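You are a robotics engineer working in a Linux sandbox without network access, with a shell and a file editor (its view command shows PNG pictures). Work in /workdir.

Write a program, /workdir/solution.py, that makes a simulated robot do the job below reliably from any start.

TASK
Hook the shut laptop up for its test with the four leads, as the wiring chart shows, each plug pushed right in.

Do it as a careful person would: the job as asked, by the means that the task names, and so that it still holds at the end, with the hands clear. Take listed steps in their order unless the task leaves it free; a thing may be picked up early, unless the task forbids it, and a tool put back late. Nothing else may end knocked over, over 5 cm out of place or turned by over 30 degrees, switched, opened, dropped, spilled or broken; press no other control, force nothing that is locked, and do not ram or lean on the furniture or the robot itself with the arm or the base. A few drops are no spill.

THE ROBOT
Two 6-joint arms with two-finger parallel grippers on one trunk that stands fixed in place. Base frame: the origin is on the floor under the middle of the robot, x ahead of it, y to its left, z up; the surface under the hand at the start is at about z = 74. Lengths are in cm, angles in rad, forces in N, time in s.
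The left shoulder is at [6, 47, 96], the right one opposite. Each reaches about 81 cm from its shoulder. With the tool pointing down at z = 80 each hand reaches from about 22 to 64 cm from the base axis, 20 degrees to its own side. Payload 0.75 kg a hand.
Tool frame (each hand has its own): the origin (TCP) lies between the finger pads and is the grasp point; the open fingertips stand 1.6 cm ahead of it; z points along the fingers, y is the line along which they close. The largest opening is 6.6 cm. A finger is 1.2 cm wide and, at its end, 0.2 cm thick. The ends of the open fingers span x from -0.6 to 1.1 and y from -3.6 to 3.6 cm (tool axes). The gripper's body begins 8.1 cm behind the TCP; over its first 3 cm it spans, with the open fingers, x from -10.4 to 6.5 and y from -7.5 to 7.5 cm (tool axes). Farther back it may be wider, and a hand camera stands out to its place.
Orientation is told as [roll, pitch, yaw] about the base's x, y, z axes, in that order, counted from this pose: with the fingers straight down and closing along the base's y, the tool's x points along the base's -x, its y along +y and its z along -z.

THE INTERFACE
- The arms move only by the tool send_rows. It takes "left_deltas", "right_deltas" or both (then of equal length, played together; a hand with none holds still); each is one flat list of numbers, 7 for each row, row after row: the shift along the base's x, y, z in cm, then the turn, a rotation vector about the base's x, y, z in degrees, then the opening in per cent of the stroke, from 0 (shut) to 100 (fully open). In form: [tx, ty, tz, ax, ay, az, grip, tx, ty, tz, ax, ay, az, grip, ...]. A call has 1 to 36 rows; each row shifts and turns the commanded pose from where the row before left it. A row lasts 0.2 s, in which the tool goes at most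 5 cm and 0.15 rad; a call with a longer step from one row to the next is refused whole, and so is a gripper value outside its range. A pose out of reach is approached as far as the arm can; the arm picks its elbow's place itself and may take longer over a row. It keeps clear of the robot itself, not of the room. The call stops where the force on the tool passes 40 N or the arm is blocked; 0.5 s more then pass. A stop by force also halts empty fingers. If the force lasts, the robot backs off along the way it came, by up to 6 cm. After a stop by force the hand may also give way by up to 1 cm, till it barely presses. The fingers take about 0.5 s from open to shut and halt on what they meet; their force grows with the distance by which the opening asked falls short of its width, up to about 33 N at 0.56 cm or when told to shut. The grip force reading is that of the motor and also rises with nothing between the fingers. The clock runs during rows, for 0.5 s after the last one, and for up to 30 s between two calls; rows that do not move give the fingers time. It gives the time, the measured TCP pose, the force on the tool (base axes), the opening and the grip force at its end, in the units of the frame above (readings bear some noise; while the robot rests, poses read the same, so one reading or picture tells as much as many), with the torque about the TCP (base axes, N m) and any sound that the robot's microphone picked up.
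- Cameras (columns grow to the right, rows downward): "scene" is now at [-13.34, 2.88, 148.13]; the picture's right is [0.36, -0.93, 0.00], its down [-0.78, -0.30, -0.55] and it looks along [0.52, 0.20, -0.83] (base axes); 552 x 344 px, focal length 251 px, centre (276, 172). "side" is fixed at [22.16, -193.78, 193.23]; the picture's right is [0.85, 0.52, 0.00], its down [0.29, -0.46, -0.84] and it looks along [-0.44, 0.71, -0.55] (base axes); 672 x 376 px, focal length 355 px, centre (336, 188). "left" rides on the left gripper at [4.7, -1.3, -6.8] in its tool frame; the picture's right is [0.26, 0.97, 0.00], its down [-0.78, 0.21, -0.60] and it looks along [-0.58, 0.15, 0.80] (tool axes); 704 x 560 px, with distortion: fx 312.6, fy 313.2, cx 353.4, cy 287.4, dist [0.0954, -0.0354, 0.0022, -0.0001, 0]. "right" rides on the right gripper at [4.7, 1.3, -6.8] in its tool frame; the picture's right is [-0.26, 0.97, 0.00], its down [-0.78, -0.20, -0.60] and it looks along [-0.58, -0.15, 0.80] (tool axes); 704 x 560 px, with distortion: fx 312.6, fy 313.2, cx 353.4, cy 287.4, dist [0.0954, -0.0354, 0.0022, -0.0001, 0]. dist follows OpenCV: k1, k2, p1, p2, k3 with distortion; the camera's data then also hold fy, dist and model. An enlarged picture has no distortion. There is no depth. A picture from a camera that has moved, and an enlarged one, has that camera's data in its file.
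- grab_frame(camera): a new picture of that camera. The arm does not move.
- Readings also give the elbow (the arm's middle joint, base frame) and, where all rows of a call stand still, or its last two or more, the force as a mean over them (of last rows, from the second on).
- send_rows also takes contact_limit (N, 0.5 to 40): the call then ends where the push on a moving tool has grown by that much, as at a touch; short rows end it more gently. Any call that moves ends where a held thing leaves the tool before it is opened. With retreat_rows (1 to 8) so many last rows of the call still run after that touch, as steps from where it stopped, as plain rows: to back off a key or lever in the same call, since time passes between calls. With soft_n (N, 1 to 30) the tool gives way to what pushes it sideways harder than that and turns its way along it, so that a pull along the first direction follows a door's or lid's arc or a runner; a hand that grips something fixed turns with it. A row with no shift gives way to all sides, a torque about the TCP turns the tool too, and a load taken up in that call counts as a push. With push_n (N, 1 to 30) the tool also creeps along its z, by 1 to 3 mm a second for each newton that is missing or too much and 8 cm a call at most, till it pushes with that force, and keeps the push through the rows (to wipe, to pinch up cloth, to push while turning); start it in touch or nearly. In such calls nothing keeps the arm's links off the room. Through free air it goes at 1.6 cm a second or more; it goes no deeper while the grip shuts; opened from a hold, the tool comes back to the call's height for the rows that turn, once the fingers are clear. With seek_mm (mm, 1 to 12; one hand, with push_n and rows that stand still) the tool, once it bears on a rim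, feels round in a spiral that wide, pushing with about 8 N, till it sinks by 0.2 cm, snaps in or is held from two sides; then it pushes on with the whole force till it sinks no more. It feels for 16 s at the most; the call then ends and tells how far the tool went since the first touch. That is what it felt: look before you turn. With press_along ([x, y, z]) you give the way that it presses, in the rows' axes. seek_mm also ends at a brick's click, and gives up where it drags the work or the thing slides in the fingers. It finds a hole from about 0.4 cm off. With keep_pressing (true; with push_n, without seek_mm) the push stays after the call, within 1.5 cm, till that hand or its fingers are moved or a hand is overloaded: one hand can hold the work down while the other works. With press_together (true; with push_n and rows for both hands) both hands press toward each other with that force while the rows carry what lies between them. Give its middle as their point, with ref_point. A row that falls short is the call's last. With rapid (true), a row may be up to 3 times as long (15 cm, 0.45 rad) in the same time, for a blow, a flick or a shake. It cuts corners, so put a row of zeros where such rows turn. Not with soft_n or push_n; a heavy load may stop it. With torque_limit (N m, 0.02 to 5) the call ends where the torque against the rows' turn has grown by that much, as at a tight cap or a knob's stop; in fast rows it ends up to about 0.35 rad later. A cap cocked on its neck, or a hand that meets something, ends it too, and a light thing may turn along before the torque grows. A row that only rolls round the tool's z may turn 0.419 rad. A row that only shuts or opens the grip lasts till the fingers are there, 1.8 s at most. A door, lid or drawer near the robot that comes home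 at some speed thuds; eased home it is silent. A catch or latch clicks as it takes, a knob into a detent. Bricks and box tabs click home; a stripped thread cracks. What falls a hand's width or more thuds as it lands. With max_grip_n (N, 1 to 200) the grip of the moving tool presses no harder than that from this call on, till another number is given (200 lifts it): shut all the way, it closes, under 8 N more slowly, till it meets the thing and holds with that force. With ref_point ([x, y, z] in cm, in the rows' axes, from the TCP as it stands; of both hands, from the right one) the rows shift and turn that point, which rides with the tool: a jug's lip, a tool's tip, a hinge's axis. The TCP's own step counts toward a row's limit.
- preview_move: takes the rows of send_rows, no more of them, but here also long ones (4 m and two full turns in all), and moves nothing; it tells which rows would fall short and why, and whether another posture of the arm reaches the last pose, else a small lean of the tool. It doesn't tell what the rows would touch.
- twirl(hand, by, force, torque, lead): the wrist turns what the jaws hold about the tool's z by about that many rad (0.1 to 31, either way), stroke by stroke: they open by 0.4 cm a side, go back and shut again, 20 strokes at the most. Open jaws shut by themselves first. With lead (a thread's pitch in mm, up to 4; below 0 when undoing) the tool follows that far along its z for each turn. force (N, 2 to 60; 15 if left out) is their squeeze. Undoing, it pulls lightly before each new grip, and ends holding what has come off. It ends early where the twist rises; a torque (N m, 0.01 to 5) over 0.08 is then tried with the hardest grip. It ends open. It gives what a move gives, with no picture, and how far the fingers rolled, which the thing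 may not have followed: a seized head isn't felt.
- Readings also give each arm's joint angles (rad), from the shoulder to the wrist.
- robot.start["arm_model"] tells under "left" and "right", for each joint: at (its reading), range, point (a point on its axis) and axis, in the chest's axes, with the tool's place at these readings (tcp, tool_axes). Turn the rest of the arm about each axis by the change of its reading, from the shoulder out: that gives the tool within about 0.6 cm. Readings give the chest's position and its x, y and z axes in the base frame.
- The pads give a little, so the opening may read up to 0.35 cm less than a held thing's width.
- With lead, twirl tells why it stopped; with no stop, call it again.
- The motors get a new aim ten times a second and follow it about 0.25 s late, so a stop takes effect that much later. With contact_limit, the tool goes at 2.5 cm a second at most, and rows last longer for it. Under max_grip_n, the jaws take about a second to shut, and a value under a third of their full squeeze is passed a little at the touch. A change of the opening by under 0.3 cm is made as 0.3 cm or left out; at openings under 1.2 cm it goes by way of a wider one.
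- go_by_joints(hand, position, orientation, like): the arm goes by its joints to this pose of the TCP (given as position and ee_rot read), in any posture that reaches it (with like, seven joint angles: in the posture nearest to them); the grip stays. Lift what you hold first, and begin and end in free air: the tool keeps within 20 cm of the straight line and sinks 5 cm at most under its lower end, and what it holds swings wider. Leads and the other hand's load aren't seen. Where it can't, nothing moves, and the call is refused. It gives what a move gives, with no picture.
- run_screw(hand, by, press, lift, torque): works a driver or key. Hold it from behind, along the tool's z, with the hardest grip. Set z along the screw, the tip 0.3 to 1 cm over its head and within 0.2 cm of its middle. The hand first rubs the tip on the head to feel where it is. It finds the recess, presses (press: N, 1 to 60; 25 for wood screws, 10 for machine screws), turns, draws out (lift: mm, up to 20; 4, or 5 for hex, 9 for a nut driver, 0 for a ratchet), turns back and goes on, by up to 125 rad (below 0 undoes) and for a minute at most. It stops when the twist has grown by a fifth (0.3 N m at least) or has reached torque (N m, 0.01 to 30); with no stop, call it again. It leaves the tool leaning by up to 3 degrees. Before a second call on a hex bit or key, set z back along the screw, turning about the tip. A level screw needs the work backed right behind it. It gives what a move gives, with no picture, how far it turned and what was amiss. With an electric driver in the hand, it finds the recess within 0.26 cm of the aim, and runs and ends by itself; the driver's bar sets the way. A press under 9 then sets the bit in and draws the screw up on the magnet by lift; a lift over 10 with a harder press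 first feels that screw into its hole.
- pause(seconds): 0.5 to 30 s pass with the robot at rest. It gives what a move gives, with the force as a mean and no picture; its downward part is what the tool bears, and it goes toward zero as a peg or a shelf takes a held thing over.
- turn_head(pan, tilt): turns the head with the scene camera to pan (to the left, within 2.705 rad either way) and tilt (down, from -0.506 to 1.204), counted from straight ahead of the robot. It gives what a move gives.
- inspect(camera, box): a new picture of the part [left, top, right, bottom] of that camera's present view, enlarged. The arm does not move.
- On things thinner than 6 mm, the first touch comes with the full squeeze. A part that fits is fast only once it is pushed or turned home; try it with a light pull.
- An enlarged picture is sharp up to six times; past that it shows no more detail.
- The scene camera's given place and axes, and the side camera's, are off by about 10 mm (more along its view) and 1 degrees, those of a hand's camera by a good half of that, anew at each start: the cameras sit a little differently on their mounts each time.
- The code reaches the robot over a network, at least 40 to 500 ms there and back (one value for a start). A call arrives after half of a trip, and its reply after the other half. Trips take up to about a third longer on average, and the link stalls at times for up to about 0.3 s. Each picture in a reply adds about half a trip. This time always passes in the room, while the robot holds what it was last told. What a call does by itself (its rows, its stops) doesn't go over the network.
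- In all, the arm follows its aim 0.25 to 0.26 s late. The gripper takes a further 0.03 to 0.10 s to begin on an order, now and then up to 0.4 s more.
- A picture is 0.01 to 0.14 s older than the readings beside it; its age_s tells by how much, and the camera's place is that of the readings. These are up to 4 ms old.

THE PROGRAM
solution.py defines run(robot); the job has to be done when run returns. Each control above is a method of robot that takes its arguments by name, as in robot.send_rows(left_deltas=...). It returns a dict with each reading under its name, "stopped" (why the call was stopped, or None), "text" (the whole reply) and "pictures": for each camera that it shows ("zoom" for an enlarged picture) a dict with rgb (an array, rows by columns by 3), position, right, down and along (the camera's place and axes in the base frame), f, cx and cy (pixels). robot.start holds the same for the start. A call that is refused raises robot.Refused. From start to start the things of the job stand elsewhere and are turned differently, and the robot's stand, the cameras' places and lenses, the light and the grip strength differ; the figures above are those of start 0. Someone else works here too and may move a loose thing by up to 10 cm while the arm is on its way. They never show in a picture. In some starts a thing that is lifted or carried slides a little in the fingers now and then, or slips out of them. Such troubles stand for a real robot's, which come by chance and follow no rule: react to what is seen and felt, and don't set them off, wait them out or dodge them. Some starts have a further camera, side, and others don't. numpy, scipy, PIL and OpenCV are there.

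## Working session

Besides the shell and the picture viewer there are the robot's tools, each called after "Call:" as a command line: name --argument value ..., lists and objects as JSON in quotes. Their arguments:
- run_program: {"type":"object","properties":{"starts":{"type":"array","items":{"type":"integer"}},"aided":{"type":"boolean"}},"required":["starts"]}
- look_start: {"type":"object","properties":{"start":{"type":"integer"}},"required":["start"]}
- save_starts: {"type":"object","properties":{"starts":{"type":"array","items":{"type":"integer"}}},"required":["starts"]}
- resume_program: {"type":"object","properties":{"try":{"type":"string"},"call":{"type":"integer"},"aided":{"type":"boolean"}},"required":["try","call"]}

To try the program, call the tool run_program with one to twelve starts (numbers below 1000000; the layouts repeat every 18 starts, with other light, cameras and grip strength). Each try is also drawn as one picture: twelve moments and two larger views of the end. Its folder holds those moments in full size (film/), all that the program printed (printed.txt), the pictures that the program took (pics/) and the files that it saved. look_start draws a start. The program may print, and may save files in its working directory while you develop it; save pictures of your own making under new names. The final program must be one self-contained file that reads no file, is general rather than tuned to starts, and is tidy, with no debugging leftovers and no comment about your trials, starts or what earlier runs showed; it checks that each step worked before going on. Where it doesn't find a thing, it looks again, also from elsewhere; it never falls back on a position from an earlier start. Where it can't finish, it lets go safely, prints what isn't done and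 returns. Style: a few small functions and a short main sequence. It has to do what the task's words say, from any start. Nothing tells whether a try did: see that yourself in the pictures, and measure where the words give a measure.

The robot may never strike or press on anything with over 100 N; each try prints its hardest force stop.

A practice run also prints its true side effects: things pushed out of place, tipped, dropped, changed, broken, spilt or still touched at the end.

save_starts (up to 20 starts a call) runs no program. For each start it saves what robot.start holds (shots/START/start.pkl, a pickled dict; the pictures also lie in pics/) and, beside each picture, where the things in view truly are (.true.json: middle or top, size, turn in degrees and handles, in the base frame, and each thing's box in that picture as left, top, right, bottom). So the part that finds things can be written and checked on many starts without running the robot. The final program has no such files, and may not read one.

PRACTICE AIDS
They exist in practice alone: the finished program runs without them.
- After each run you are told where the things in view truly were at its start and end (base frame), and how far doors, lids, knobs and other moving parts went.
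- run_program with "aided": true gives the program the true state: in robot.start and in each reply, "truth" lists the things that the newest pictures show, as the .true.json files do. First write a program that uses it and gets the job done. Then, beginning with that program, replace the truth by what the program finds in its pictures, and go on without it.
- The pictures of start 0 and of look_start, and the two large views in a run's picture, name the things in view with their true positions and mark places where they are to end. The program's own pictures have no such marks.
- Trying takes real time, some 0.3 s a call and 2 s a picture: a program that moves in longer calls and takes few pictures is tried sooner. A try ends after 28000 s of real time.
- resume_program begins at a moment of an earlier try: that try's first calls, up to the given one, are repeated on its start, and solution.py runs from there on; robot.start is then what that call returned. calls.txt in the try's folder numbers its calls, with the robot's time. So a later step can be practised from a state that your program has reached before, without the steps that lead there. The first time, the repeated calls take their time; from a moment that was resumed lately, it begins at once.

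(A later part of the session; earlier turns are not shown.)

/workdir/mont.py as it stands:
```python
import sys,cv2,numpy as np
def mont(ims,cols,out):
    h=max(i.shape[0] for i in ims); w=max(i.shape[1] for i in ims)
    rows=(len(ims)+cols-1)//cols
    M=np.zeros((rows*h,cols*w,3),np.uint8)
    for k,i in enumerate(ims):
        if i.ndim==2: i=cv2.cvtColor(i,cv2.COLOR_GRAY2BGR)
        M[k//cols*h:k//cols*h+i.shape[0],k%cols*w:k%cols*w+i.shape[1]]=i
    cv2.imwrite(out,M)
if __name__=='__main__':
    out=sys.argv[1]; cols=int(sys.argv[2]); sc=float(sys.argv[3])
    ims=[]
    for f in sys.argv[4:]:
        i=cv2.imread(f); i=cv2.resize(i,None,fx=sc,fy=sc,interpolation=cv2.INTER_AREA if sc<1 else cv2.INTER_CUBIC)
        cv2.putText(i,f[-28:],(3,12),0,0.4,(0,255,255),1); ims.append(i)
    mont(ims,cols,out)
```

Call:
run_program --starts '[7]' --aided true

```text
start 7: the program ran to its end; ended at 49 s after 34 calls; force stops 0; side effects: none; picture: runs/002_start7/film.png
truly, at the start (base frame, cm): black power lead middle [34.0, 38.4, 75.1]; black power plug middle [36.4, 23.7, 75.4], turned 180.0 degrees; black power plug middle [31.4, 23.7, 75.4], turned 180.0 degrees; yellow network lead middle [43.4, 40.1, 75.1]; yellow network plug middle [45.9, 27.0, 75.4], turned 180.0 degrees; yellow network plug middle [40.9, 27.0, 75.4], turned 180.0 degrees; blue data lead middle [43.1, -25.7, 75.0]; blue data plug middle [45.6, -12.7, 75.3], turned 0.0 degrees; blue data plug middle [40.6, -12.7, 75.3], turned 0.0 degrees; red video lead middle [33.7, -23.9, 75.0]; red video plug middle [36.3, -9.2, 75.3], turned 0.0 degrees; red video plug middle [31.3, -9.2, 75.3], turned 0.0 degrees; shut laptop middle [51.1, 7.2, 78.7], turned -90.0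 degrees; beige work board middle [45.1, 7.2, 76.0], turned -90.0 degrees; drive dock middle [55.7, -15.4, 80.7], turned -90.0 degrees; network switch middle [56.0, 29.8, 77.7], turned -90.0 degrees
truly, at the end (base frame, cm): black power lead middle [34.0, 38.4, 75.1]; black power plug middle [36.4, 23.7, 75.4], turned 180.0 degrees; black power plug middle [31.4, 23.7, 75.4], turned 180.0 degrees; yellow network lead middle [43.4, 40.1, 75.1]; yellow network plug middle [45.9, 27.0, 75.4], turned 180.0 degrees; yellow network plug middle [40.9, 27.0, 75.4], turned 180.0 degrees; blue data lead middle [43.1, -25.7, 75.0]; blue data plug middle [45.6, -12.7, 75.3], turned 0.0 degrees; blue data plug middle [40.6, -12.7, 75.3], turned 0.0 degrees; red video lead middle [33.7, -23.9, 75.0]; red video plug middle [36.3, -9.2, 75.3], turned 0.0 degrees; red video plug middle [31.3, -9.2, 75.3], turned 0.0 degrees; test monitor middle [55.7, -29.3, 82.1], turned -90.0 degrees; drive dock middle [55.7, -15.4, 80.7], turned -90.0 degrees; shut laptop middle [51.1, 7.2, 78.7], turned -90.0 degrees; beige work board middle [45.1, 7.2, 76.0], turned -90.0 degrees
]
left_grip_width: 6.6
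left_gripper_force: 0.0
left_joint angles: [0.098, -0.565, 0.0, 2.114, 0.009, 1.59, 0.094]
left_elbow: [-5.0, 48.1, 124.49]
right_position: [42.73, -28.69, 90.17]
right_ee_rot: [0.009, -0.604, 0.007]
right_ft_force: [2.7, 2.6, -1.5]
right_mean force: [2.4, 2.2, -0.82]
right_torque: [0.0, 0.01, -0.06]
right_grip_width: 6.6
right_gripper_force: 0.2
right_joint angles: [0.618, 0.065, 0.0, 2.189, -0.75, 0.487, 1.211]
right_elbow: [12.4, -42.38, 125.5]
right joints allow a turn about the tool's z of: [1.745, -4.189]
chest position: [0.01, 0.01, 95.99]
chest axes: [[1.0, 0.0, 0.0], [0.0, 1.0, 0.0], [0.0, 0.0, 1.0]]
head pan, tilt: [0.122, 0.85]
[]
GO right [43.1, -28.8, 81] 1.2507033348083496
time_s: 47.6
left_position: [24.91, 45.0, 105.21]
left_ee_rot: [-0.009, -0.003, -0.002]
left_ft_force: [-1.2, 0.2, -0.2]
left_mean force: [-0.58, -0.33, -0.87]
left_torque: [0.03, 0.0, 0.04]
left_grip_width: 6.6
left_gripper_force: 0.0
left_joint angles: [0.098, -0.565, 0.0, 2.114, 0.009, 1.59, 0.094]
left_elbow: [-5.0, 48.1, 124.49]
right_position: [43.03, -28.77, 81.66]
right_ee_rot: [0.019, -0.621, 0.009]
right_ft_force: [0.4, 1.2, 1.9]
right_mean force: [0.49, 0.67, 1.08]
right_torque: [-0.05, -0.04, -0.06]
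right_grip_width: 6.6
right_gripper_force: 0.1
right_joint angles: [0.609, 0.297, 0.0, 2.262, -1.447, 0.319, 1.946]
right_elbow: [17.88, -38.7, 122.99]
right joints allow a turn about the tool's z of: [1.047, -5.061]
chest position: [0.01, 0.01, 95.99]
chest axes: [[1.0, 0.0, 0.0], [0.0, 1.0, 0.0], [0.0, 0.0, 1.0]]
head pan, tilt: [0.122, 0.85]
[]
GO right [43.1, -28.8, 90] 1.371509075164795
time_s: 49.4
left_position: [24.92, 45.0, 105.22]
left_ee_rot: [-0.009, -0.003, -0.002]
left_ft_force: [-0.5, -0.7, 0.3]
left_mean force: [-0.22, -0.14, -0.53]
left_torque: [0.02, -0.02, 0.04]
left_grip_width: 6.6
left_gripper_force: 0.1
left_joint angles: [0.098, -0.565, 0.0, 2.114, 0.009, 1.59, 0.094]
left_elbow: [-5.0, 48.1, 124.49]
right_position: [42.61, -29.14, 89.6]
right_ee_rot: [0.0, -0.592, 0.014]
right_ft_force: [-0.1, -0.6, -2.1]
right_mean force: [-0.34, 0.07, -1.92]
right_torque: [0.03, -0.03, -0.01]
right_grip_width: 6.6
right_gripper_force: 0.1
right_joint angles: [0.607, 0.07, 0.0, 2.199, -0.744, 0.478, 1.194]
right_elbow: [12.59, -42.41, 125.5]
right joints allow a turn about the tool's z of: [1.745, -4.189]
chest position: [0.01, 0.01, 95.99]
chest axes: [[1.0, 0.0, 0.0], [0.0, 1.0, 0.0], [0.0, 0.0, 1.0]]
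head pan, tilt: [0.122, 0.85]
[]
```

```bash
cd /workdir; ls -R runs | head -80; cat runs/002_start7/calls.txt | cut -c1-200| head -40; grep -n -E "^GO|_position|ee_rot|zoom|f'" runs/002_start7/printed.txt | cut -c1-300 | head -120
```

```text
runs:
002_start7

runs/002_start7:
calls.txt
film
film.png
pics
printed.txt
solution.py

runs/002_start7/film:
00_0s.png
01_6s.png
02_7s.png
03_12s.png
04_18s.png
05_24s.png
06_25s.png
07_30s.png
08_36s.png
09_42s.png
10_48s.png
11_49s.png

runs/002_start7/pics:
000_left.json
000_left.png
000_right.json
000_right.png
000_scene.json
000_scene.png
000_side.json
000_side.png
005_scene.json
005_scene.png
006_zoom.json
006_zoom.png
007_zoom.json
007_zoom.png
008_zoom.json
008_zoom.png
009_zoom.json
009_zoom.png
013_left.json
013_left.png
018_left.json
018_left.png
023_left.json
023_left.png
024_scene.json
024_scene.png
031_right.json
031_right.png
036_right.json
036_right.png
041_right.json
041_right.png
1 2.4 s send_rows
2 6.2 s send_rows
3 7.3 s turn_head
4 7.3 s grab_frame
5 7.4 s inspect
6 7.5 s inspect
7 7.6 s inspect
8 7.7 s inspect
9 10.3 s send_rows
10 12.4 s send_rows
11 12.5 s grab_frame
12 14.7 s send_rows
13 16.7 s send_rows
14 18.4 s send_rows
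15 18.5 s grab_frame
16 20.3 s send_rows
17 22.6 s send_rows
18 24.4 s send_rows
19 24.4 s grab_frame
20 24.5 s grab_frame
21 26.3 s send_rows
22 29.9 s send_rows
23 34.2 s send_rows
24 36.0 s send_rows
25 36.0 s grab_frame
26 37.9 s send_rows
27 40.2 s send_rows
28 42.0 s send_rows
29 42.0 s grab_frame
30 43.9 s send_rows
31 45.8 s send_rows
32 47.6 s send_rows
33 47.6 s grab_frame
34 49.4 s send_rows
1:dict_keys(['stopped', 'text', 'time_s', 'left_position', 'left_ee_rot', 'left_ft_force', 'left_torque', 'left_grip_width', 'left_gripper_force', 'left_joint angles', 'left_elbow', 'right_position', 'right_ee_rot', 'right_ft_force', 'right_torque', 'right_grip_width', 'right_gripper_force', 'right_
3:GO left [25, 45, 105] 1.3906066417694092
5:left_position: [25.15, 44.92, 105.58]
6:left_ee_rot: [-0.004, -0.004, -0.002]
14:right_position: [34.78, -5.12, 101.09]
15:right_ee_rot: [-0.016, 0.011, 0.005]
28:GO right [25, -45, 105] 2.299001693725586
30:left_position: [25.11, 44.93, 105.54]
31:left_ee_rot: [-0.005, -0.002, -0.002]
39:right_position: [25.25, -44.9, 105.92]
40:right_ee_rot: [0.018, -0.002, -0.002]
54:left_position: [25.1, 44.93, 105.53]
55:left_ee_rot: [-0.005, -0.002, -0.002]
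62:right_position: [25.23, -44.91, 105.9]
63:right_ee_rot: [0.018, 0.0, -0.002]
75:{'position': array([-11.94,   1.07, 149.26]), 'right': array([ 0.1214, -0.9926,  0.    ]), 'down': array([-0.7453, -0.0911, -0.6604]), 'along': array([ 0.6556,  0.0802, -0.7509]), 'f': 834.4, 'cx': 244.5, 'cy': 359.3, 'age_s': 0.07, 'rgb': (344, 552, 3)}
77:{'position': array([-11.94,   1.07, 149.26]), 'right': array([ 0.1214, -0.9926,  0.    ]), 'down': array([-0.7453, -0.0912, -0.6604]), 'along': array([ 0.6556,  0.0802, -0.7509]), 'f': 1168.2, 'cx': 270.5, 'cy': 94.7, 'age_s': 0.093, 'rgb': (344, 552, 3)}
79:{'position': array([-11.94,   1.07, 149.26]), 'right': array([ 0.1214, -0.9926,  0.    ]), 'down': array([-0.7453, -0.0912, -0.6604]), 'along': array([ 0.6556,  0.0802, -0.7509]), 'f': 1168.2, 'cx': 618.2, 'cy': 210.6, 'age_s': 0.073, 'rgb': (344, 552, 3)}
81:{'position': array([-11.94,   1.07, 149.26]), 'right': array([ 0.1214, -0.9926,  0.    ]), 'down': array([-0.7453, -0.0912, -0.6604]), 'along': array([ 0.6556,  0.0802, -0.7509]), 'f': 1168.2, 'cx': -115.9, 'cy': 144.4, 'age_s': 0.096, 'rgb': (344, 552, 3)}
82:GO left [43.1, 43.2, 90] 1.6204400062561035
84:left_position: [43.1, 43.61, 90.31]
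85:left_ee_rot: [-0.005, -0.621, 0.0]
93:right_position: [25.2, -44.91, 105.87]
94:right_ee_rot: [0.018, 0.0, -0.002]
107:GO left [43.1, 43.2, 81] 1.3350236415863037
109:left_position: [42.86, 43.45, 81.5]
110:left_ee_rot: [-0.009, -0.623, 0.003]
118:right_position: [25.18, -44.9, 105.82]
119:right_ee_rot: [0.017, 0.002, -0.002]
132:GO left [43.1, 43.2, 90] 1.46242094039917
134:left_position: [42.45, 43.37, 89.41]
135:left_ee_rot: [-0.002, -0.595, 0.004]
143:right_position: [25.16, -44.91, 105.8]
144:right_ee_rot: [0.017, 0.002, -0.002]
157:GO left [43.1, 29.2, 90] 1.316333293914795
159:left_position: [42.87, 29.84, 89.7]
160:left_ee_rot: [0.005, -0.611, -0.002]
168:right_position: [25.14, -44.91, 105.79]
169:right_ee_rot: [0.017, 0.002, -0.002]
182:GO left [43.1, 29.2, 81] 1.2548203468322754
184:left_position: [43.0, 29.39, 81.54]
185:left_ee_rot: [-0.011, -0.623, 0.005]
193:right_position: [25.13, -44.91, 105.78]
194:right_ee_rot: [0.017, 0.003, -0.002]
207:GO left [43.1, 29.2, 90] 1.1344335079193115
209:left_position: [42.53, 29.57, 89.08]
210:left_ee_rot: [0.007, -0.595, -0.009]
218:right_position: [25.11, -44.94, 105.77]
219:right_ee_rot: [0.017, 0.003, -0.002]
232:GO left [34.1, 13.2, 90] 1.6461400985717773
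234:left_position: [34.08, 13.86, 89.98]
235:left_ee_rot: [0.014, -0.616, -0.011]
243:right_position: [25.1, -44.94, 105.76]
244:right_ee_rot: [0.017, 0.003, -0.002]
257:GO left [34.1, 13.2, 81] 1.2911028861999512
259:left_position: [34.34, 13.33, 81.43]
260:left_ee_rot: [-0.004, -0.621, 0.0]
268:right_position: [25.09, -44.94, 105.75]
269:right_ee_rot: [0.017, 0.003, -0.002]
282:GO left [34.1, 13.2, 90] 1.1938230991363525
284:left_position: [34.02, 13.93, 89.08]
285:left_ee_rot: [0.03, -0.608, -0.014]
293:right_position: [25.08, -44.94, 105.75]
294:right_ee_rot: [0.017, 0.003, -0.002]
307:GO left [25, 45, 105] 2.385429620742798
309:left_position: [24.81, 44.98, 105.01]
310:left_ee_rot: [-0.007, 0.003, -0.004]
318:right_position: [25.07, -44.95, 105.74]
319:right_ee_rot: [0.017, 0.003, -0.002]
332:GO right [34.1, 1.2000000000000002, 90] 2.823901653289795
334:left_position: [24.84, 44.97, 105.1]
335:left_ee_rot: [-0.007, 0.0, -0.003]
343:right_position: [33.86, 0.52, 90.23]
344:right_ee_rot: [-0.005, -0.611, 0.01]
357:GO right [34.1, 1.2000000000000002, 81] 1.18571138381958
359:left_position: [24.86, 44.97, 105.12]
360:left_ee_rot: [-0.007, 0.0, -0.003]
368:right_position: [34.1, 1.13, 81.61]
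369:right_ee_rot: [0.009, -0.616, 0.009]
382:GO right [34.1, 1.2000000000000002, 90] 1.2043259143829346
384:left_position: [24.87, 44.97, 105.15]
385:left_ee_rot: [-0.007, 0.0, -0.003]
393:right_position: [33.9, 0.56, 88.79]
394:right_ee_rot: [-0.033, -0.604, 0.026]
407:GO right [43.1, -14.8, 90] 1.6254994869232178
409:left_position: [24.9, 44.99, 105.17]
410:left_ee_rot: [-0.007, -0.002, -0.002]
418:right_position: [42.94, -14.73, 89.78]
419:right_ee_rot: [-0.002, -0.602, 0.011]
432:GO right [43.1, -14.8, 81] 1.2013530731201172
434:left_position: [24.91, 44.99, 105.19]
435:left_ee_rot: [-0.008, -0.002, -0.002]
443:right_position: [43.03, -14.69, 81.82]
444:right_ee_rot: [0.016, -0.618, 0.007]
457:GO right [43.1, -14.8, 90] 1.2359504699707031
459:left_position: [24.92, 44.99, 105.21]
460:left_ee_rot: [-0.008, -0.002, -0.002]
468:right_position: [42.52, -15.26, 89.18]
469:right_ee_rot: [-0.016, -0.594, 0.024]
482:GO right [43.1, -28.8, 90] 1.2553064823150635
484:left_position: [24.93, 44.99, 105.22]
485:left_ee_rot: [-0.009, -0.003, -0.002]
493:right_position: [42.73, -28.69, 90.17]
494:right_ee_rot: [0.009, -0.604, 0.007]
507:GO right [43.1, -28.8, 81] 1.2507033348083496
509:left_position: [24.91, 45.0, 105.21]
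510:left_ee_rot: [-0.009, -0.003, -0.002]
518:right_position: [43.03, -28.77, 81.66]
519:right_ee_rot: [0.019, -0.621, 0.009]
532:GO right [43.1, -28.8, 90] 1.371509075164795
534:left_position: [24.92, 45.0, 105.22]
535:left_ee_rot: [-0.009, -0.003, -0.002]
543:right_position: [42.61, -29.14, 89.6]
544:right_ee_rot: [0.0, -0.592, 0.014]
```

View /workdir/runs/002_start7/film.png

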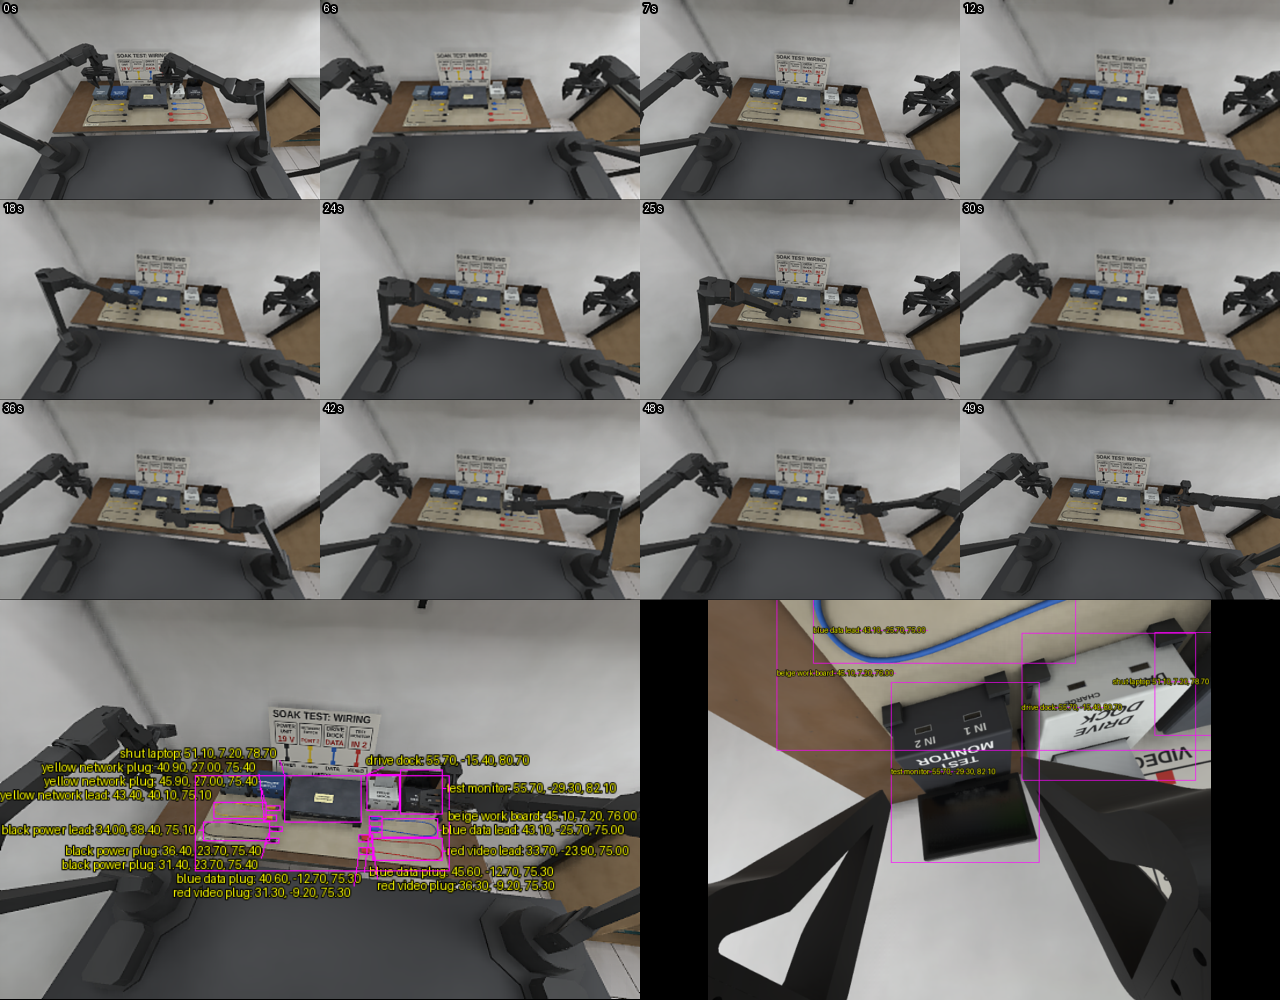

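```bash
cd /workdir/runs/002_start7/pics; python3 ../../../mont.py ../../../v/a.png 2 1.5 006_zoom.png 007_zoom.png 008_zoom.png 009_zoom.png; python3 -c "
import cv2,sys
sys.path.insert(0,'/workdir')
from mont import mont
mont([cv2.imread(f)[::-1,::-1] for f in ['013_left.png','018_left.png','023_left.png','031_right.png','036_right.png','041_right.png']],3,'/workdir/v/b.png')"
```

```text
(no output)
```

View /workdir/v/a.png

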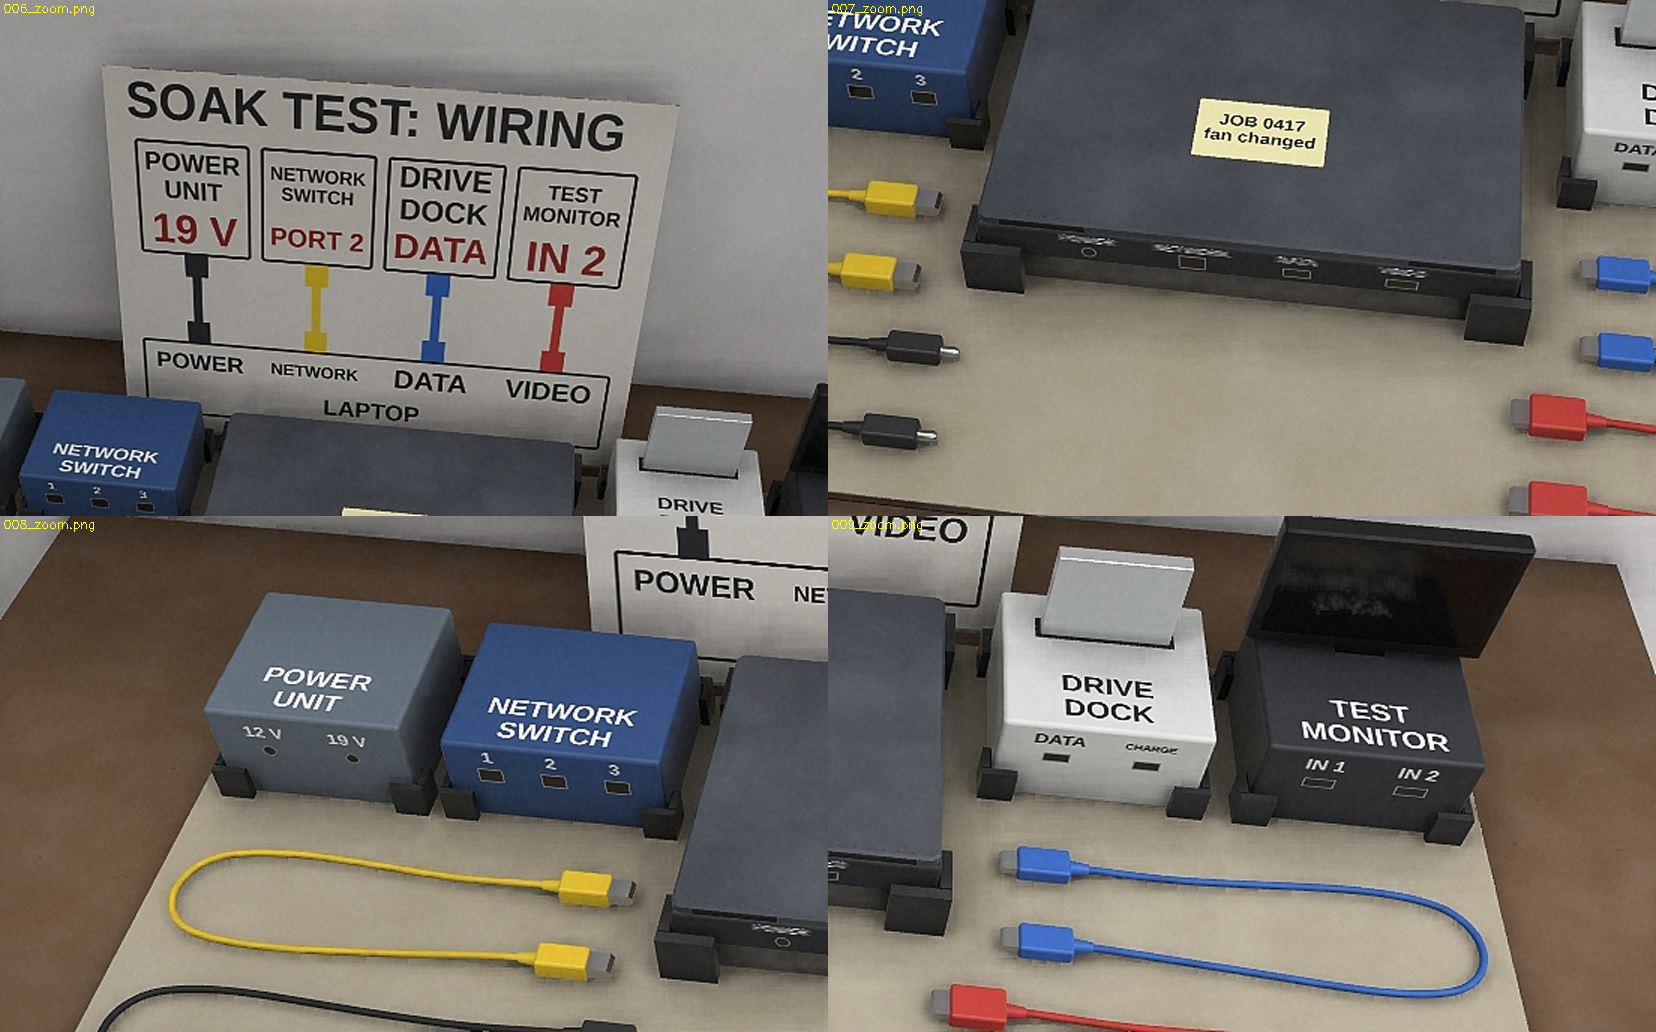

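View /workdir/v/b.png

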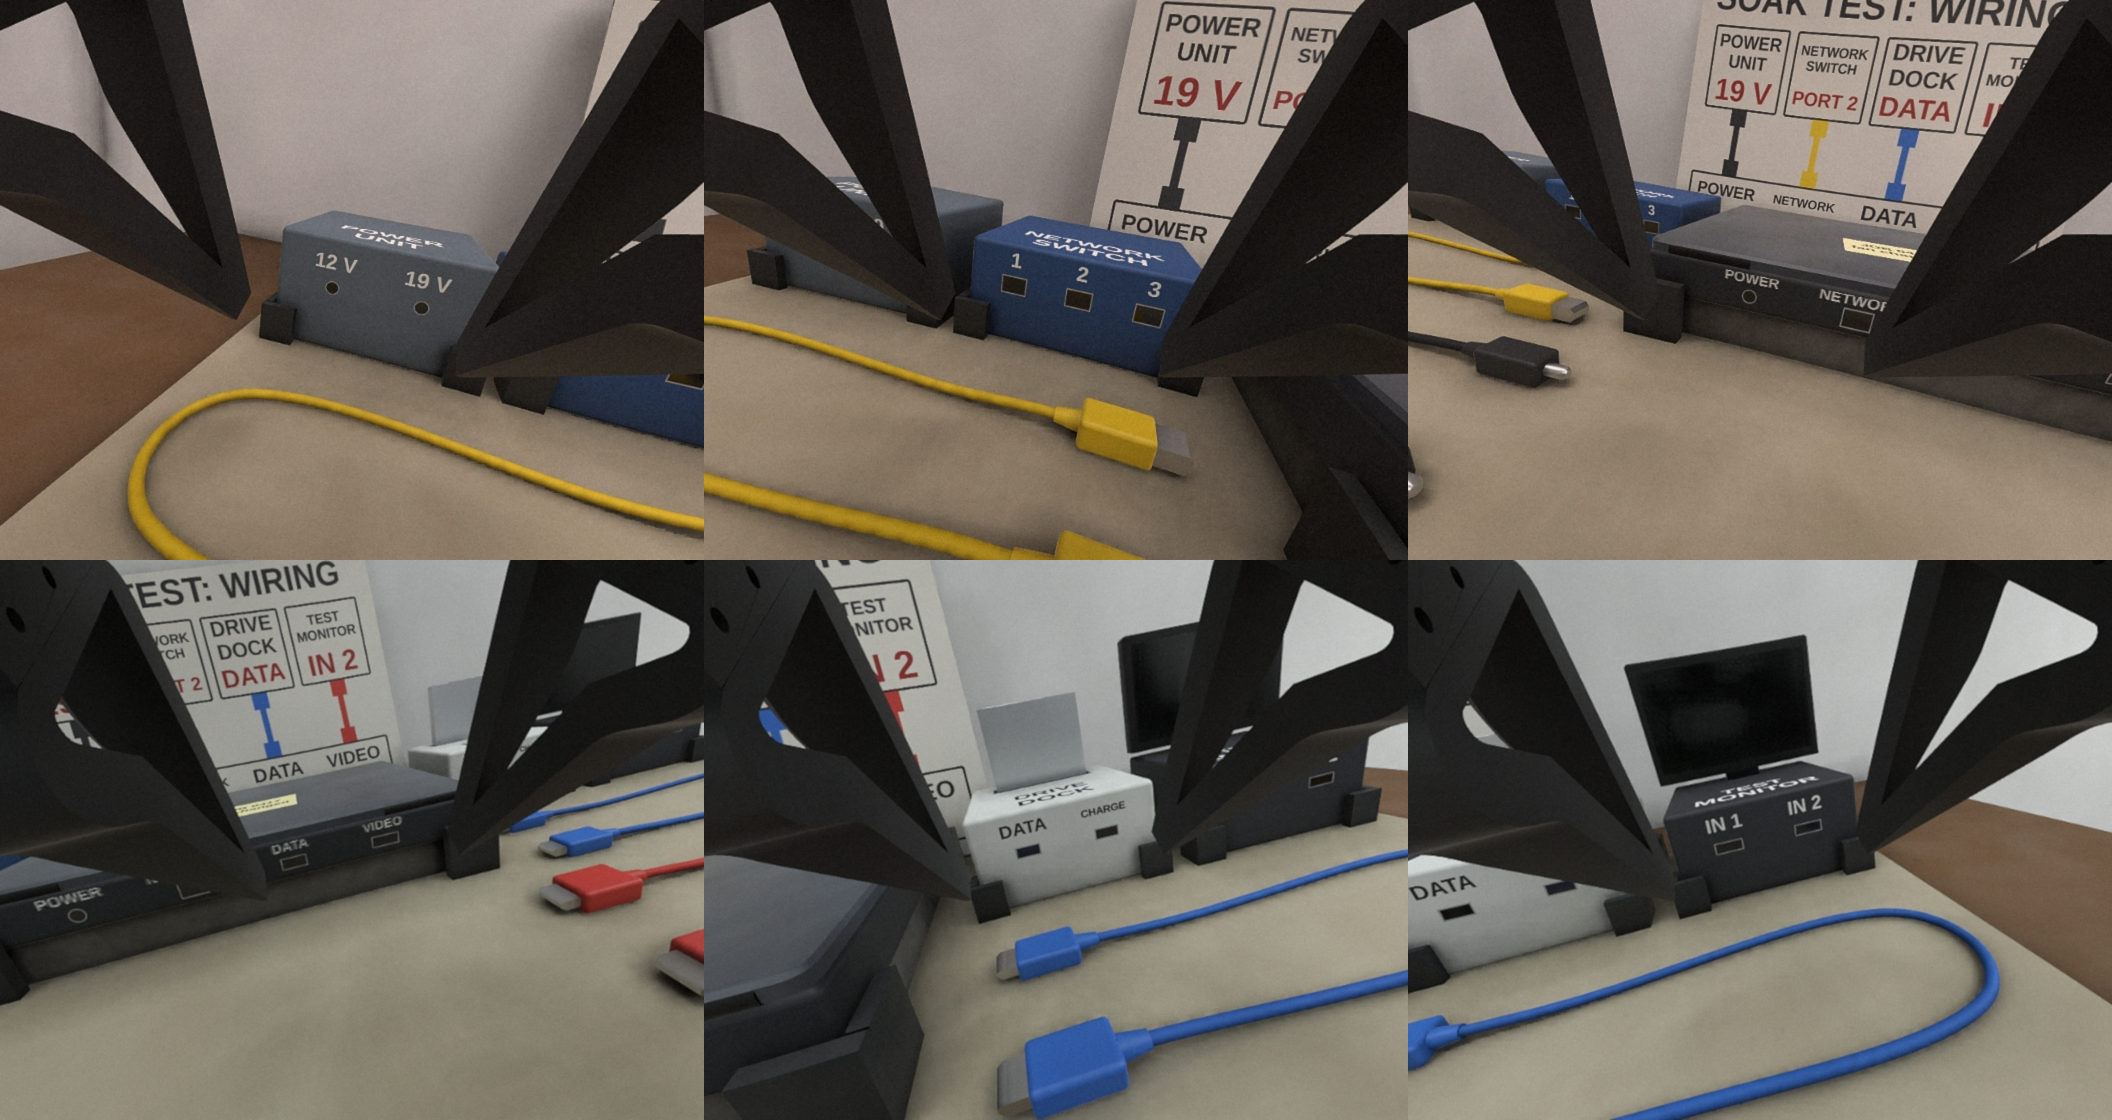

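```bash
cd /workdir; cat > lib0.py <<'E'
import numpy as np, pickle, time
from scipy.spatial.transform import Rotation as Rot
R0=np.diag([-1.,1,-1])
def ori(r,p,y): return Rot.from_euler('xyz',[r,p,y],degrees=True).as_matrix()@R0
def pose(s,h): return np.array(s[h+'_position'],float), Rot.from_euler('xyz',s[h+'_ee_rot']).as_matrix()@R0
class B:
    def __init__(s,robot):
        s.r=robot; s.last=robot.start; s.cmd={h:pose(s.last,h) for h in('left','right')}; s.g={'left':100,'right':100}; s.log=[]
    def go(s,h,p,R=None,g=None,v=3,w=.1,still=2,**k):
        p0,Ra=s.cmd[h]; R=Ra if R is None else R; g=s.g[h] if g is None else g; s.g[h]=g
        d=np.array(p)-p0; rv=Rot.from_matrix(R@Ra.T).as_rotvec()
        n=int(max(np.linalg.norm(d)/v,np.linalg.norm(rv)/w))+1
        rows=(list(d/n)+list(np.degrees(rv)/n)+[g])*n+[0,0,0,0,0,0,g]*still
        r=s.r.send_rows(**{h+'_deltas':[float(x) for x in rows]},**k)
        s.cmd[h]=(np.array(p,float),R); s.last=r
        pm,Rm=pose(r,h)
        print('GO',h,np.round(p,2),'err',np.round(pm-p,2),np.round(np.degrees(Rot.from_matrix(Rm@R.T).as_rotvec()),2),'F',r[h+'_ft_force'],'w',r[h+'_grip_width'],r['stopped'],r['time_s'],[l for l in r['text'].split('\n') if 'sound' in l])
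        s.log.append((h,np.array(p),R,{k:v for k,v in r.items() if k!='pictures'}))
        return r
    def save(s): pickle.dump(s.log,open('log.pkl','wb'))
E
cat lib0.py > solution.py; cat >> solution.py <<'E'
def run(robot):
    b=B(robot); s=robot.start
    lap=[t for t in s['truth'] if t['name']=='shut laptop'][0]['centre']
    x,y,_=lap
    b.go('left',[35,30,100],ori(0,0,0))
    b.go('right',[38,-3,92],ori(0,0,0),g=25)
    b.go('left',[38,16,95],ori(0,-50,-90))
    robot.grab_frame(camera='left')
    b.go('right',[38,-3,92],ori(0,0,90),g=25)
    robot.grab_frame(camera='left');robot.grab_frame(camera='right')
    b.go('left',[30,35,100],ori(0,0,0))
    # friction test
    P=np.array([37,2,84.]);R=ori(0,-25,0)
    b.go('right',P,R)
    for ax in range(3):
        e=np.eye(3)[ax]
        for d in [.2,.4,.6,.8,1.0,1.4,1.2,1.0,.8,.6,.4,.2,0,-.2,-.4,0]:
            b.go('right',P+d*e,R,still=0)
    b.save()
    b.go('right',[30,-25,100],ori(0,0,0))
    # pick
    pl=np.array([45.9,27.0,75.4])
    R=ori(0,-25,-90)
    b.go('left',pl+[0,1,10],R,g=65); robot.grab_frame(camera='left')
    b.go('left',pl+[0,1,4],R,g=65); robot.grab_frame(camera='left')
    r=b.go('left',pl+[0,1,2],R,g=65); robot.grab_frame(camera='left')
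    r=b.go('left',pl+[0,1,-0.5],R,g=65,v=.3,contact_limit=5); robot.grab_frame(camera='left'); print(r['text'])
    r=robot.send_rows(left_deltas=[0,0,0,0,0,0,65]*2); print(r['text'])
    robot.inspect(camera='scene',box=[150,100,300,200])
E
```

```text
(no output)
```

Call:
run_program --starts '[7]' --aided true

```text
start 7: the program ran to its end; ended at 71 s after 68 calls; force stops 0; side effects: sk switch is still touched; picture: runs/003_start7/film.png
truly, at the start (base frame, cm): black power lead middle [34.0, 38.4, 75.1]; black power plug middle [36.4, 23.7, 75.4], turned 180.0 degrees; black power plug middle [31.4, 23.7, 75.4], turned 180.0 degrees; yellow network lead middle [43.4, 40.1, 75.1]; yellow network plug middle [45.9, 27.0, 75.4], turned 180.0 degrees; yellow network plug middle [40.9, 27.0, 75.4], turned 180.0 degrees; blue data lead middle [43.1, -25.7, 75.0]; blue data plug middle [45.6, -12.7, 75.3], turned 0.0 degrees; blue data plug middle [40.6, -12.7, 75.3], turned 0.0 degrees; red video lead middle [33.7, -23.9, 75.0]; red video plug middle [36.3, -9.2, 75.3], turned 0.0 degrees; red video plug middle [31.3, -9.2, 75.3], turned 0.0 degrees; shut laptop middle [51.1, 7.2, 78.7], turned -90.0 degrees; beige work board middle [45.1, 7.2, 76.0], turned -90.0 degrees; drive dock middle [55.7, -15.4, 80.7], turned -90.0 degrees; network switch middle [56.0, 29.8, 77.7], turned -90.0 degrees
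truly, at the end (base frame, cm): black power lead middle [34.0, 38.4, 75.1]; black power plug middle [36.4, 23.7, 75.4], turned 180.0 degrees; black power plug middle [31.4, 23.7, 75.4], turned 180.0 degrees; yellow network lead middle [43.4, 40.1, 75.1]; yellow network plug middle [45.9, 27.0, 75.4], turned 180.0 degrees; yellow network plug middle [40.9, 27.0, 75.4], turned 180.0 degrees; blue data lead middle [43.1, -25.7, 75.0]; blue data plug middle [45.6, -12.7, 75.3], turned 0.0 degrees; blue data plug middle [40.7, -12.7, 75.3], turned 0.0 degrees; red video lead middle [33.7, -23.9, 75.0]; red video plug middle [36.3, -9.2, 75.3], turned 0.0 degrees; red video plug middle [31.3, -9.2, 75.3], turned 0.0 degrees; network switch middle [56.0, 29.8, 77.7], turned -90.0 degrees; power unit middle [56.1, 43.7, 78.1], turned -90.0 degrees; beige work board middle [45.1, 7.2, 76.0], turned -90.0 degrees; shut laptop middle [51.1, 7.2, 78.7], turned -90.0 degrees
 [ 30 -25 100] err [0.12 0.24 0.33] [ 0.52  0.11 -0.  ] F [1.9, 3.6, 1.0] w 1.65 None 61.0 []
GO left [45.9 28.  85.4] err [-0.39  0.07 -0.26] [-0.33  1.92 -0.34] F [-3.7, 0.4, 1.0] w 4.29 None 65.3 []
GO left [45.9 28.  79.4] err [0.09 0.11 0.19] [-0.56  1.19 -0.35] F [1.6, -0.2, 0.8] w 4.29 None 67.0 []
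GO left [45.9 28.  77.4] err [0.08 0.1  0.19] [-0.73  1.34 -0.36] F [-1.5, -0.1, 2.0] w 4.26 None 68.2 []
GO left [45.9 28.  74.9] err [-0.07  0.1   1.97] [-0.62  1.65 -0.28] F [-1.6, 0.6, 4.7] w 4.26 stopped in row 6 (left hand): the force on the tool changed by as much as was asked; the commanded pose now lies on the row's line, as far along as the tool got 70.0 []
time_s: 70.0
left_position: [45.83, 28.1, 76.87]
left_ee_rot: [-0.032, -0.447, -1.562]
left_ft_force: [-1.6, 0.6, 4.7]
left_torque: [0.18, -0.35, 0.09]
left_grip_width: 4.26
left_gripper_force: 0.0
left_joint angles: [0.248, 0.6, 0.0, 1.82, 0.672, 0.754, -1.827]
left_elbow: [27.18, 41.59, 117.38]
right_position: [30.1, -24.84, 100.31]
right_ee_rot: [0.009, 0.004, 0.0]
right_ft_force: [1.8, 1.4, 0.7]
right_torque: [-0.03, 0.04, 0.01]
right_grip_width: 1.65
right_gripper_force: 0.1
right_joint angles: [0.738, -0.089, 0.0, 1.866, 0.01, 1.361, 0.737]
right_elbow: [8.39, -44.8, 126.39]
left joints allow a turn about the tool's z of: [1.222, -4.887]
chest position: [-0.0, 0.01, 95.99]
chest axes: [[1.0, 0.0, 0.0001], [0.0, 1.0, 0.0001], [-0.0001, -0.0001, 1.0]]
head pan, tilt: [-0.026, 0.871]
stopped in row 6 (left hand): the force on the tool changed by as much as was asked; the commanded pose now lies on the row's line, as far along as the tool got
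time_s: 71.1
left_position: [45.82, 28.1, 76.87]
left_ee_rot: [-0.033, -0.447, -1.562]
left_ft_force: [-1.6, 1.0, 1.2]
left_mean force: [-1.27, -0.05, 2.18]
left_torque: [0.12, -0.17, 0.1]
left_grip_width: 4.29
left_gripper_force: 0.1
left_joint angles: [0.248, 0.6, 0.0, 1.819, 0.67, 0.754, -1.826]
left_elbow: [27.18, 41.59, 117.38]
right_position: [30.1, -24.84, 100.31]
right_ee_rot: [0.009, 0.004, 0.0]
right_ft_force: [1.0, 1.3, 0.8]
right_mean force: [1.36, 0.83, 0.18]
right_torque: [-0.04, 0.02, 0.0]
right_grip_width: 1.65
right_gripper_force: 0.1
right_joint angles: [0.738, -0.089, 0.0, 1.866, 0.01, 1.361, 0.737]
right_elbow: [8.39, -44.8, 126.39]
left joints allow a turn about the tool's z of: [1.222, -4.887]
chest position: [-0.0, 0.01, 95.99]
chest axes: [[1.0, 0.0, 0.0001], [0.0, 1.0, 0.0], [-0.0001, 0.0, 1.0]]
head pan, tilt: [-0.026, 0.871]
```

```bash
cd /workdir/runs/003_start7; grep ^GO printed.txt; ls pics/*.png; cd pics; python3 -c "
import cv2,sys,glob
sys.path.insert(0,'/workdir')
from mont import mont
fs=[f for f in sorted(glob.glob('*.png')) if not f.startswith('000')]
mont([cv2.imread(f)[::-1,::-1] if 'zoom' not in f else cv2.imread(f) for f in fs],3,'/workdir/v/b.png')"
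```

```text
GO left [ 35  30 100] err [-0.03 -0.21 -0.13] [ 0.29  0.4  -0.17] F [3.1, -2.2, 1.1] w 6.6 None 1.4 []
GO right [38 -3 92] err [-0.43 -0.01  0.62] [ 0.63 -0.29  0.  ] F [0.0, 1.4, 0.9] w 1.65 None 3.1 []
GO left [38 16 95] err [-0.42  0.02 -0.24] [-0.32  1.47 -0.85] F [-2.6, 1.2, 0.1] w 6.6 None 7.7 []
GO right [38 -3 92] err [-0.42 -0.23  0.14] [-0.4   2.29  0.  ] F [-3.4, -4.3, -1.8] w 1.65 None 12.0 []
GO left [ 30  35 100] err [-0.07 -0.09 -0.18] [ 0.   0.4 -0.4] F [0.1, -0.3, -2.2] w 6.6 None 16.7 []
GO right [37.  2. 84.] err [-0.2  -0.69  0.06] [-0.11  0.3   0.58] F [-2.3, -4.2, 1.0] w 1.65 None 21.1 []
GO right [37.2  2.  84. ] err [-0.35 -0.6   0.18] [-0.    0.31  0.4 ] F [-2.6, -5.5, 0.7] w 1.65 None 21.8 []
GO right [37.4  2.  84. ] err [-0.48 -0.45  0.16] [-0.    0.19  0.52] F [-3.2, -5.3, 0.3] w 1.65 None 22.6 []
GO right [37.6  2.  84. ] err [-0.59 -0.33  0.06] [-0.    0.19  0.63] F [-3.1, -4.9, -0.3] w 1.65 None 23.4 []
GO right [37.8  2.  84. ] err [-0.55 -0.46  0.01] [-0.1   0.19  0.58] F [-2.4, -4.2, 0.0] w 1.65 None 24.1 []
GO right [38.  2. 84.] err [-0.64 -0.35 -0.02] [-0.    0.19  0.69] F [-1.9, -4.8, 0.6] w 1.65 None 24.9 []
GO right [38.4  2.  84. ] err [-0.68 -0.41  0.03] [-0.    0.19  0.69] F [-3.1, -5.2, 0.5] w 1.65 None 25.6 []
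GO right [38.2  2.  84. ] err [-0.48 -0.43  0.03] [-0.1   0.19  0.58] F [-1.9, -4.6, 0.1] w 1.65 None 26.4 []
GO right [38.  2. 84.] err [-0.28 -0.43  0.03] [-0.1   0.19  0.58] F [-1.8, -3.5, 1.1] w 1.65 None 27.1 []
GO right [37.8  2.  84. ] err [-0.08 -0.42  0.  ] [-0.    0.19  0.52] F [1.5, 3.2, 0.5] w 1.65 None 27.9 []
GO right [37.6  2.  84. ] err [ 0.06 -0.48 -0.15] [-0.    0.31  0.4 ] F [1.7, 3.1, 0.2] w 1.65 None 28.7 []
GO right [37.4  2.  84. ] err [-0.02 -0.45 -0.3 ] [-0.21  0.42  0.42] F [2.0, 4.6, 0.5] w 1.65 None 29.4 []
GO right [37.2  2.  84. ] err [ 0.06 -0.68 -0.63] [-0.47  0.53  0.36] F [3.2, 4.6, -0.9] w 1.65 None 30.2 []
GO right [37.  2. 84.] err [ 0.   -0.72 -0.83] [-0.63  0.59  0.4 ] F [2.6, 4.6, -0.7] w 1.65 None 30.9 []
GO right [36.8  2.  84. ] err [-0.05 -0.78 -1.05] [-0.84  0.64  0.42] F [3.1, 5.6, -1.8] w 1.65 None 31.7 []
GO right [36.6  2.  84. ] err [-0.09 -0.85 -1.14] [-0.89  0.64  0.4 ] F [1.8, 6.1, -1.6] w 1.65 None 32.5 []
GO right [37.  2. 84.] err [-0.5  -0.86 -1.13] [-0.89  0.64  0.4 ] F [-0.1, -1.9, -1.1] w 1.65 None 33.2 []
GO right [37.   2.2 84. ] err [-0.32 -0.76 -0.57] [-0.52  0.42  0.33] F [-2.1, -3.2, -0.7] w 1.65 None 34.0 []
GO right [37.   2.4 84. ] err [-0.23 -0.77 -0.22] [-0.31  0.19  0.26] F [-2.3, -4.2, 0.3] w 1.65 None 34.8 []
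GO right [37.   2.6 84. ] err [-0.14 -0.76  0.03] [-0.    0.13  0.23] F [-3.7, -5.4, 0.2] w 1.65 None 35.5 []
GO right [37.   2.8 84. ] err [-0.06 -0.78 -0.07] [-0.    0.13  0.11] F [-2.0, -5.6, 0.1] w 1.65 None 36.4 []
GO right [37.  3. 84.] err [ 0.01 -0.78 -0.02] [0.   0.08 0.  ] F [-2.4, -5.0, 0.9] w 1.65 None 37.1 []
GO right [37.   3.4 84. ] err [ 0.02 -0.79  0.01] [0.   0.19 0.  ] F [-2.7, -4.9, 0.3] w 1.65 None 38.0 []
GO right [37.   3.2 84. ] err [ 0.07 -0.43  0.01] [0.26 0.08 0.12] F [0.6, 1.7, -0.2] w 1.65 None 38.8 []
GO right [37.  3. 84.] err [-0.07 -0.45 -0.37] [-0.05  0.31  0.26] F [2.0, 4.2, -0.8] w 1.65 None 39.6 []
GO right [37.   2.8 84. ] err [-0.18 -0.44 -0.74] [-0.47  0.48  0.36] F [2.0, 4.1, -0.5] w 1.65 None 40.3 []
GO right [37.   2.6 84. ] err [-0.26 -0.46 -1.09] [-0.73  0.59  0.58] F [2.7, 6.0, -1.1] w 1.65 None 41.1 []
GO right [37.   2.4 84. ] err [-0.38 -0.45 -1.22] [-0.89  0.7   0.8 ] F [2.2, 6.0, -2.1] w 1.65 None 41.9 []
GO right [37.   2.2 84. ] err [-0.43 -0.35 -1.17] [-0.95  0.7   0.89] F [1.7, 5.7, -1.3] w 1.65 None 42.6 []
GO right [37.  2. 84.] err [-0.5  -0.33 -1.17] [-0.95  0.7   0.94] F [3.1, 6.9, -1.4] w 1.65 None 43.4 []
GO right [37.   1.8 84. ] err [-0.45 -0.3  -1.18] [-0.84  0.7   0.94] F [3.1, 5.8, -0.4] w 1.65 None 44.1 []
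GO right [37.   1.6 84. ] err [-0.49 -0.33 -1.11] [-0.84  0.7   0.94] F [2.4, 6.6, -1.1] w 1.65 None 44.9 []
GO right [37.  2. 84.] err [-0.38 -0.71 -0.85] [-0.94  0.58  0.66] F [-1.3, -2.2, -1.2] w 1.65 None 45.6 []
GO right [37.   2.  84.2] err [-0.38 -0.77 -1.03] [-1.1   0.64  0.53] F [-0.3, -0.6, -2.0] w 1.65 None 46.4 []
GO right [37.   2.  84.4] err [-0.39 -0.82 -1.2 ] [-1.2   0.7   0.42] F [-0.6, -1.8, -1.4] w 1.65 None 47.2 []
GO right [37.   2.  84.6] err [-0.37 -0.75 -1.19] [-1.1  0.7  0.3] F [-0.7, -1.8, -2.1] w 1.65 None 47.9 []
GO right [37.   2.  84.8] err [-0.35 -0.73 -1.23] [-1.2   0.7   0.37] F [-1.0, -0.3, -1.0] w 1.65 None 48.7 []
GO right [37.  2. 85.] err [-0.37 -0.76 -1.41] [-1.26  0.75  0.4 ] F [0.8, 0.5, -1.8] w 1.65 None 49.5 []
GO right [37.   2.  85.4] err [-0.41 -0.79 -1.56] [-1.47  0.81  0.42] F [-0.9, -1.3, -2.0] w 1.65 None 50.2 []
GO right [37.   2.  85.2] err [-0.37 -0.73 -1.28] [-1.36  0.81  0.47] F [0.2, 0.8, -2.0] w 1.65 None 51.0 []
GO right [37.  2. 85.] err [-0.32 -0.7  -1.05] [-1.31  0.58  0.43] F [1.1, 0.5, -1.2] w 1.65 None 51.7 []
GO right [37.   2.  84.8] err [-0.24 -0.57 -0.81] [-0.78  0.41  0.44] F [0.8, 1.4, -1.0] w 1.65 None 52.5 []
GO right [37.   2.  84.6] err [-0.22 -0.53 -0.59] [-0.63  0.3   0.4 ] F [1.1, 1.9, -0.3] w 1.65 None 53.2 []
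GO right [37.   2.  84.4] err [-0.19 -0.47 -0.37] [-0.47  0.19  0.41] F [2.6, 3.8, -0.5] w 1.65 None 54.0 []
GO right [37.   2.  84.2] err [-0.18 -0.44 -0.21] [-0.26  0.07  0.51] F [1.7, 3.7, 0.9] w 1.65 None 54.8 []
GO right [37.  2. 84.] err [-0.16 -0.38 -0.02] [-0.21  0.02  0.53] F [1.0, 2.1, 0.4] w 1.65 None 55.5 []
GO right [37.   2.  83.8] err [-0.13 -0.33  0.19] [ 0.   -0.04  0.52] F [0.3, 0.3, 1.0] w 1.65 None 56.3 []
GO right [37.   2.  83.6] err [-0.14 -0.34  0.29] [ 0.1  -0.1   0.45] F [1.6, 1.9, 1.2] w 1.65 None 57.0 []
GO right [37.  2. 84.] err [-0.17 -0.44 -0.09] [-0.21  0.02  0.3 ] F [-0.2, -1.5, 0.6] w 1.65 None 57.8 []
GO right [ 30 -25 100] err [0.12 0.24 0.33] [ 0.52  0.11 -0.  ] F [1.9, 3.6, 1.0] w 1.65 None 61.0 []
GO left [45.9 28.  85.4] err [-0.39  0.07 -0.26] [-0.33  1.92 -0.34] F [-3.7, 0.4, 1.0] w 4.29 None 65.3 []
GO left [45.9 28.  79.4] err [0.09 0.11 0.19] [-0.56  1.19 -0.35] F [1.6, -0.2, 0.8] w 4.29 None 67.0 []
GO left [45.9 28.  77.4] err [0.08 0.1  0.19] [-0.73  1.34 -0.36] F [-1.5, -0.1, 2.0] w 4.26 None 68.2 []
GO left [45.9 28.  74.9] err [-0.07  0.1   1.97] [-0.62  1.65 -0.28] F [-1.6, 0.6, 4.7] w 4.26 stopped in row 6 (left hand): the force on the tool changed by as much as was asked; the commanded pose now lies on the row's line, as far along as the tool got 70.0 []
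pics/000_left.png
pics/000_right.png
pics/000_scene.png
pics/000_side.png
pics/005_left.png
pics/007_left.png
pics/008_right.png
pics/070_left.png
pics/073_left.png
pics/075_left.png
pics/077_left.png
pics/079_zoom.png
```

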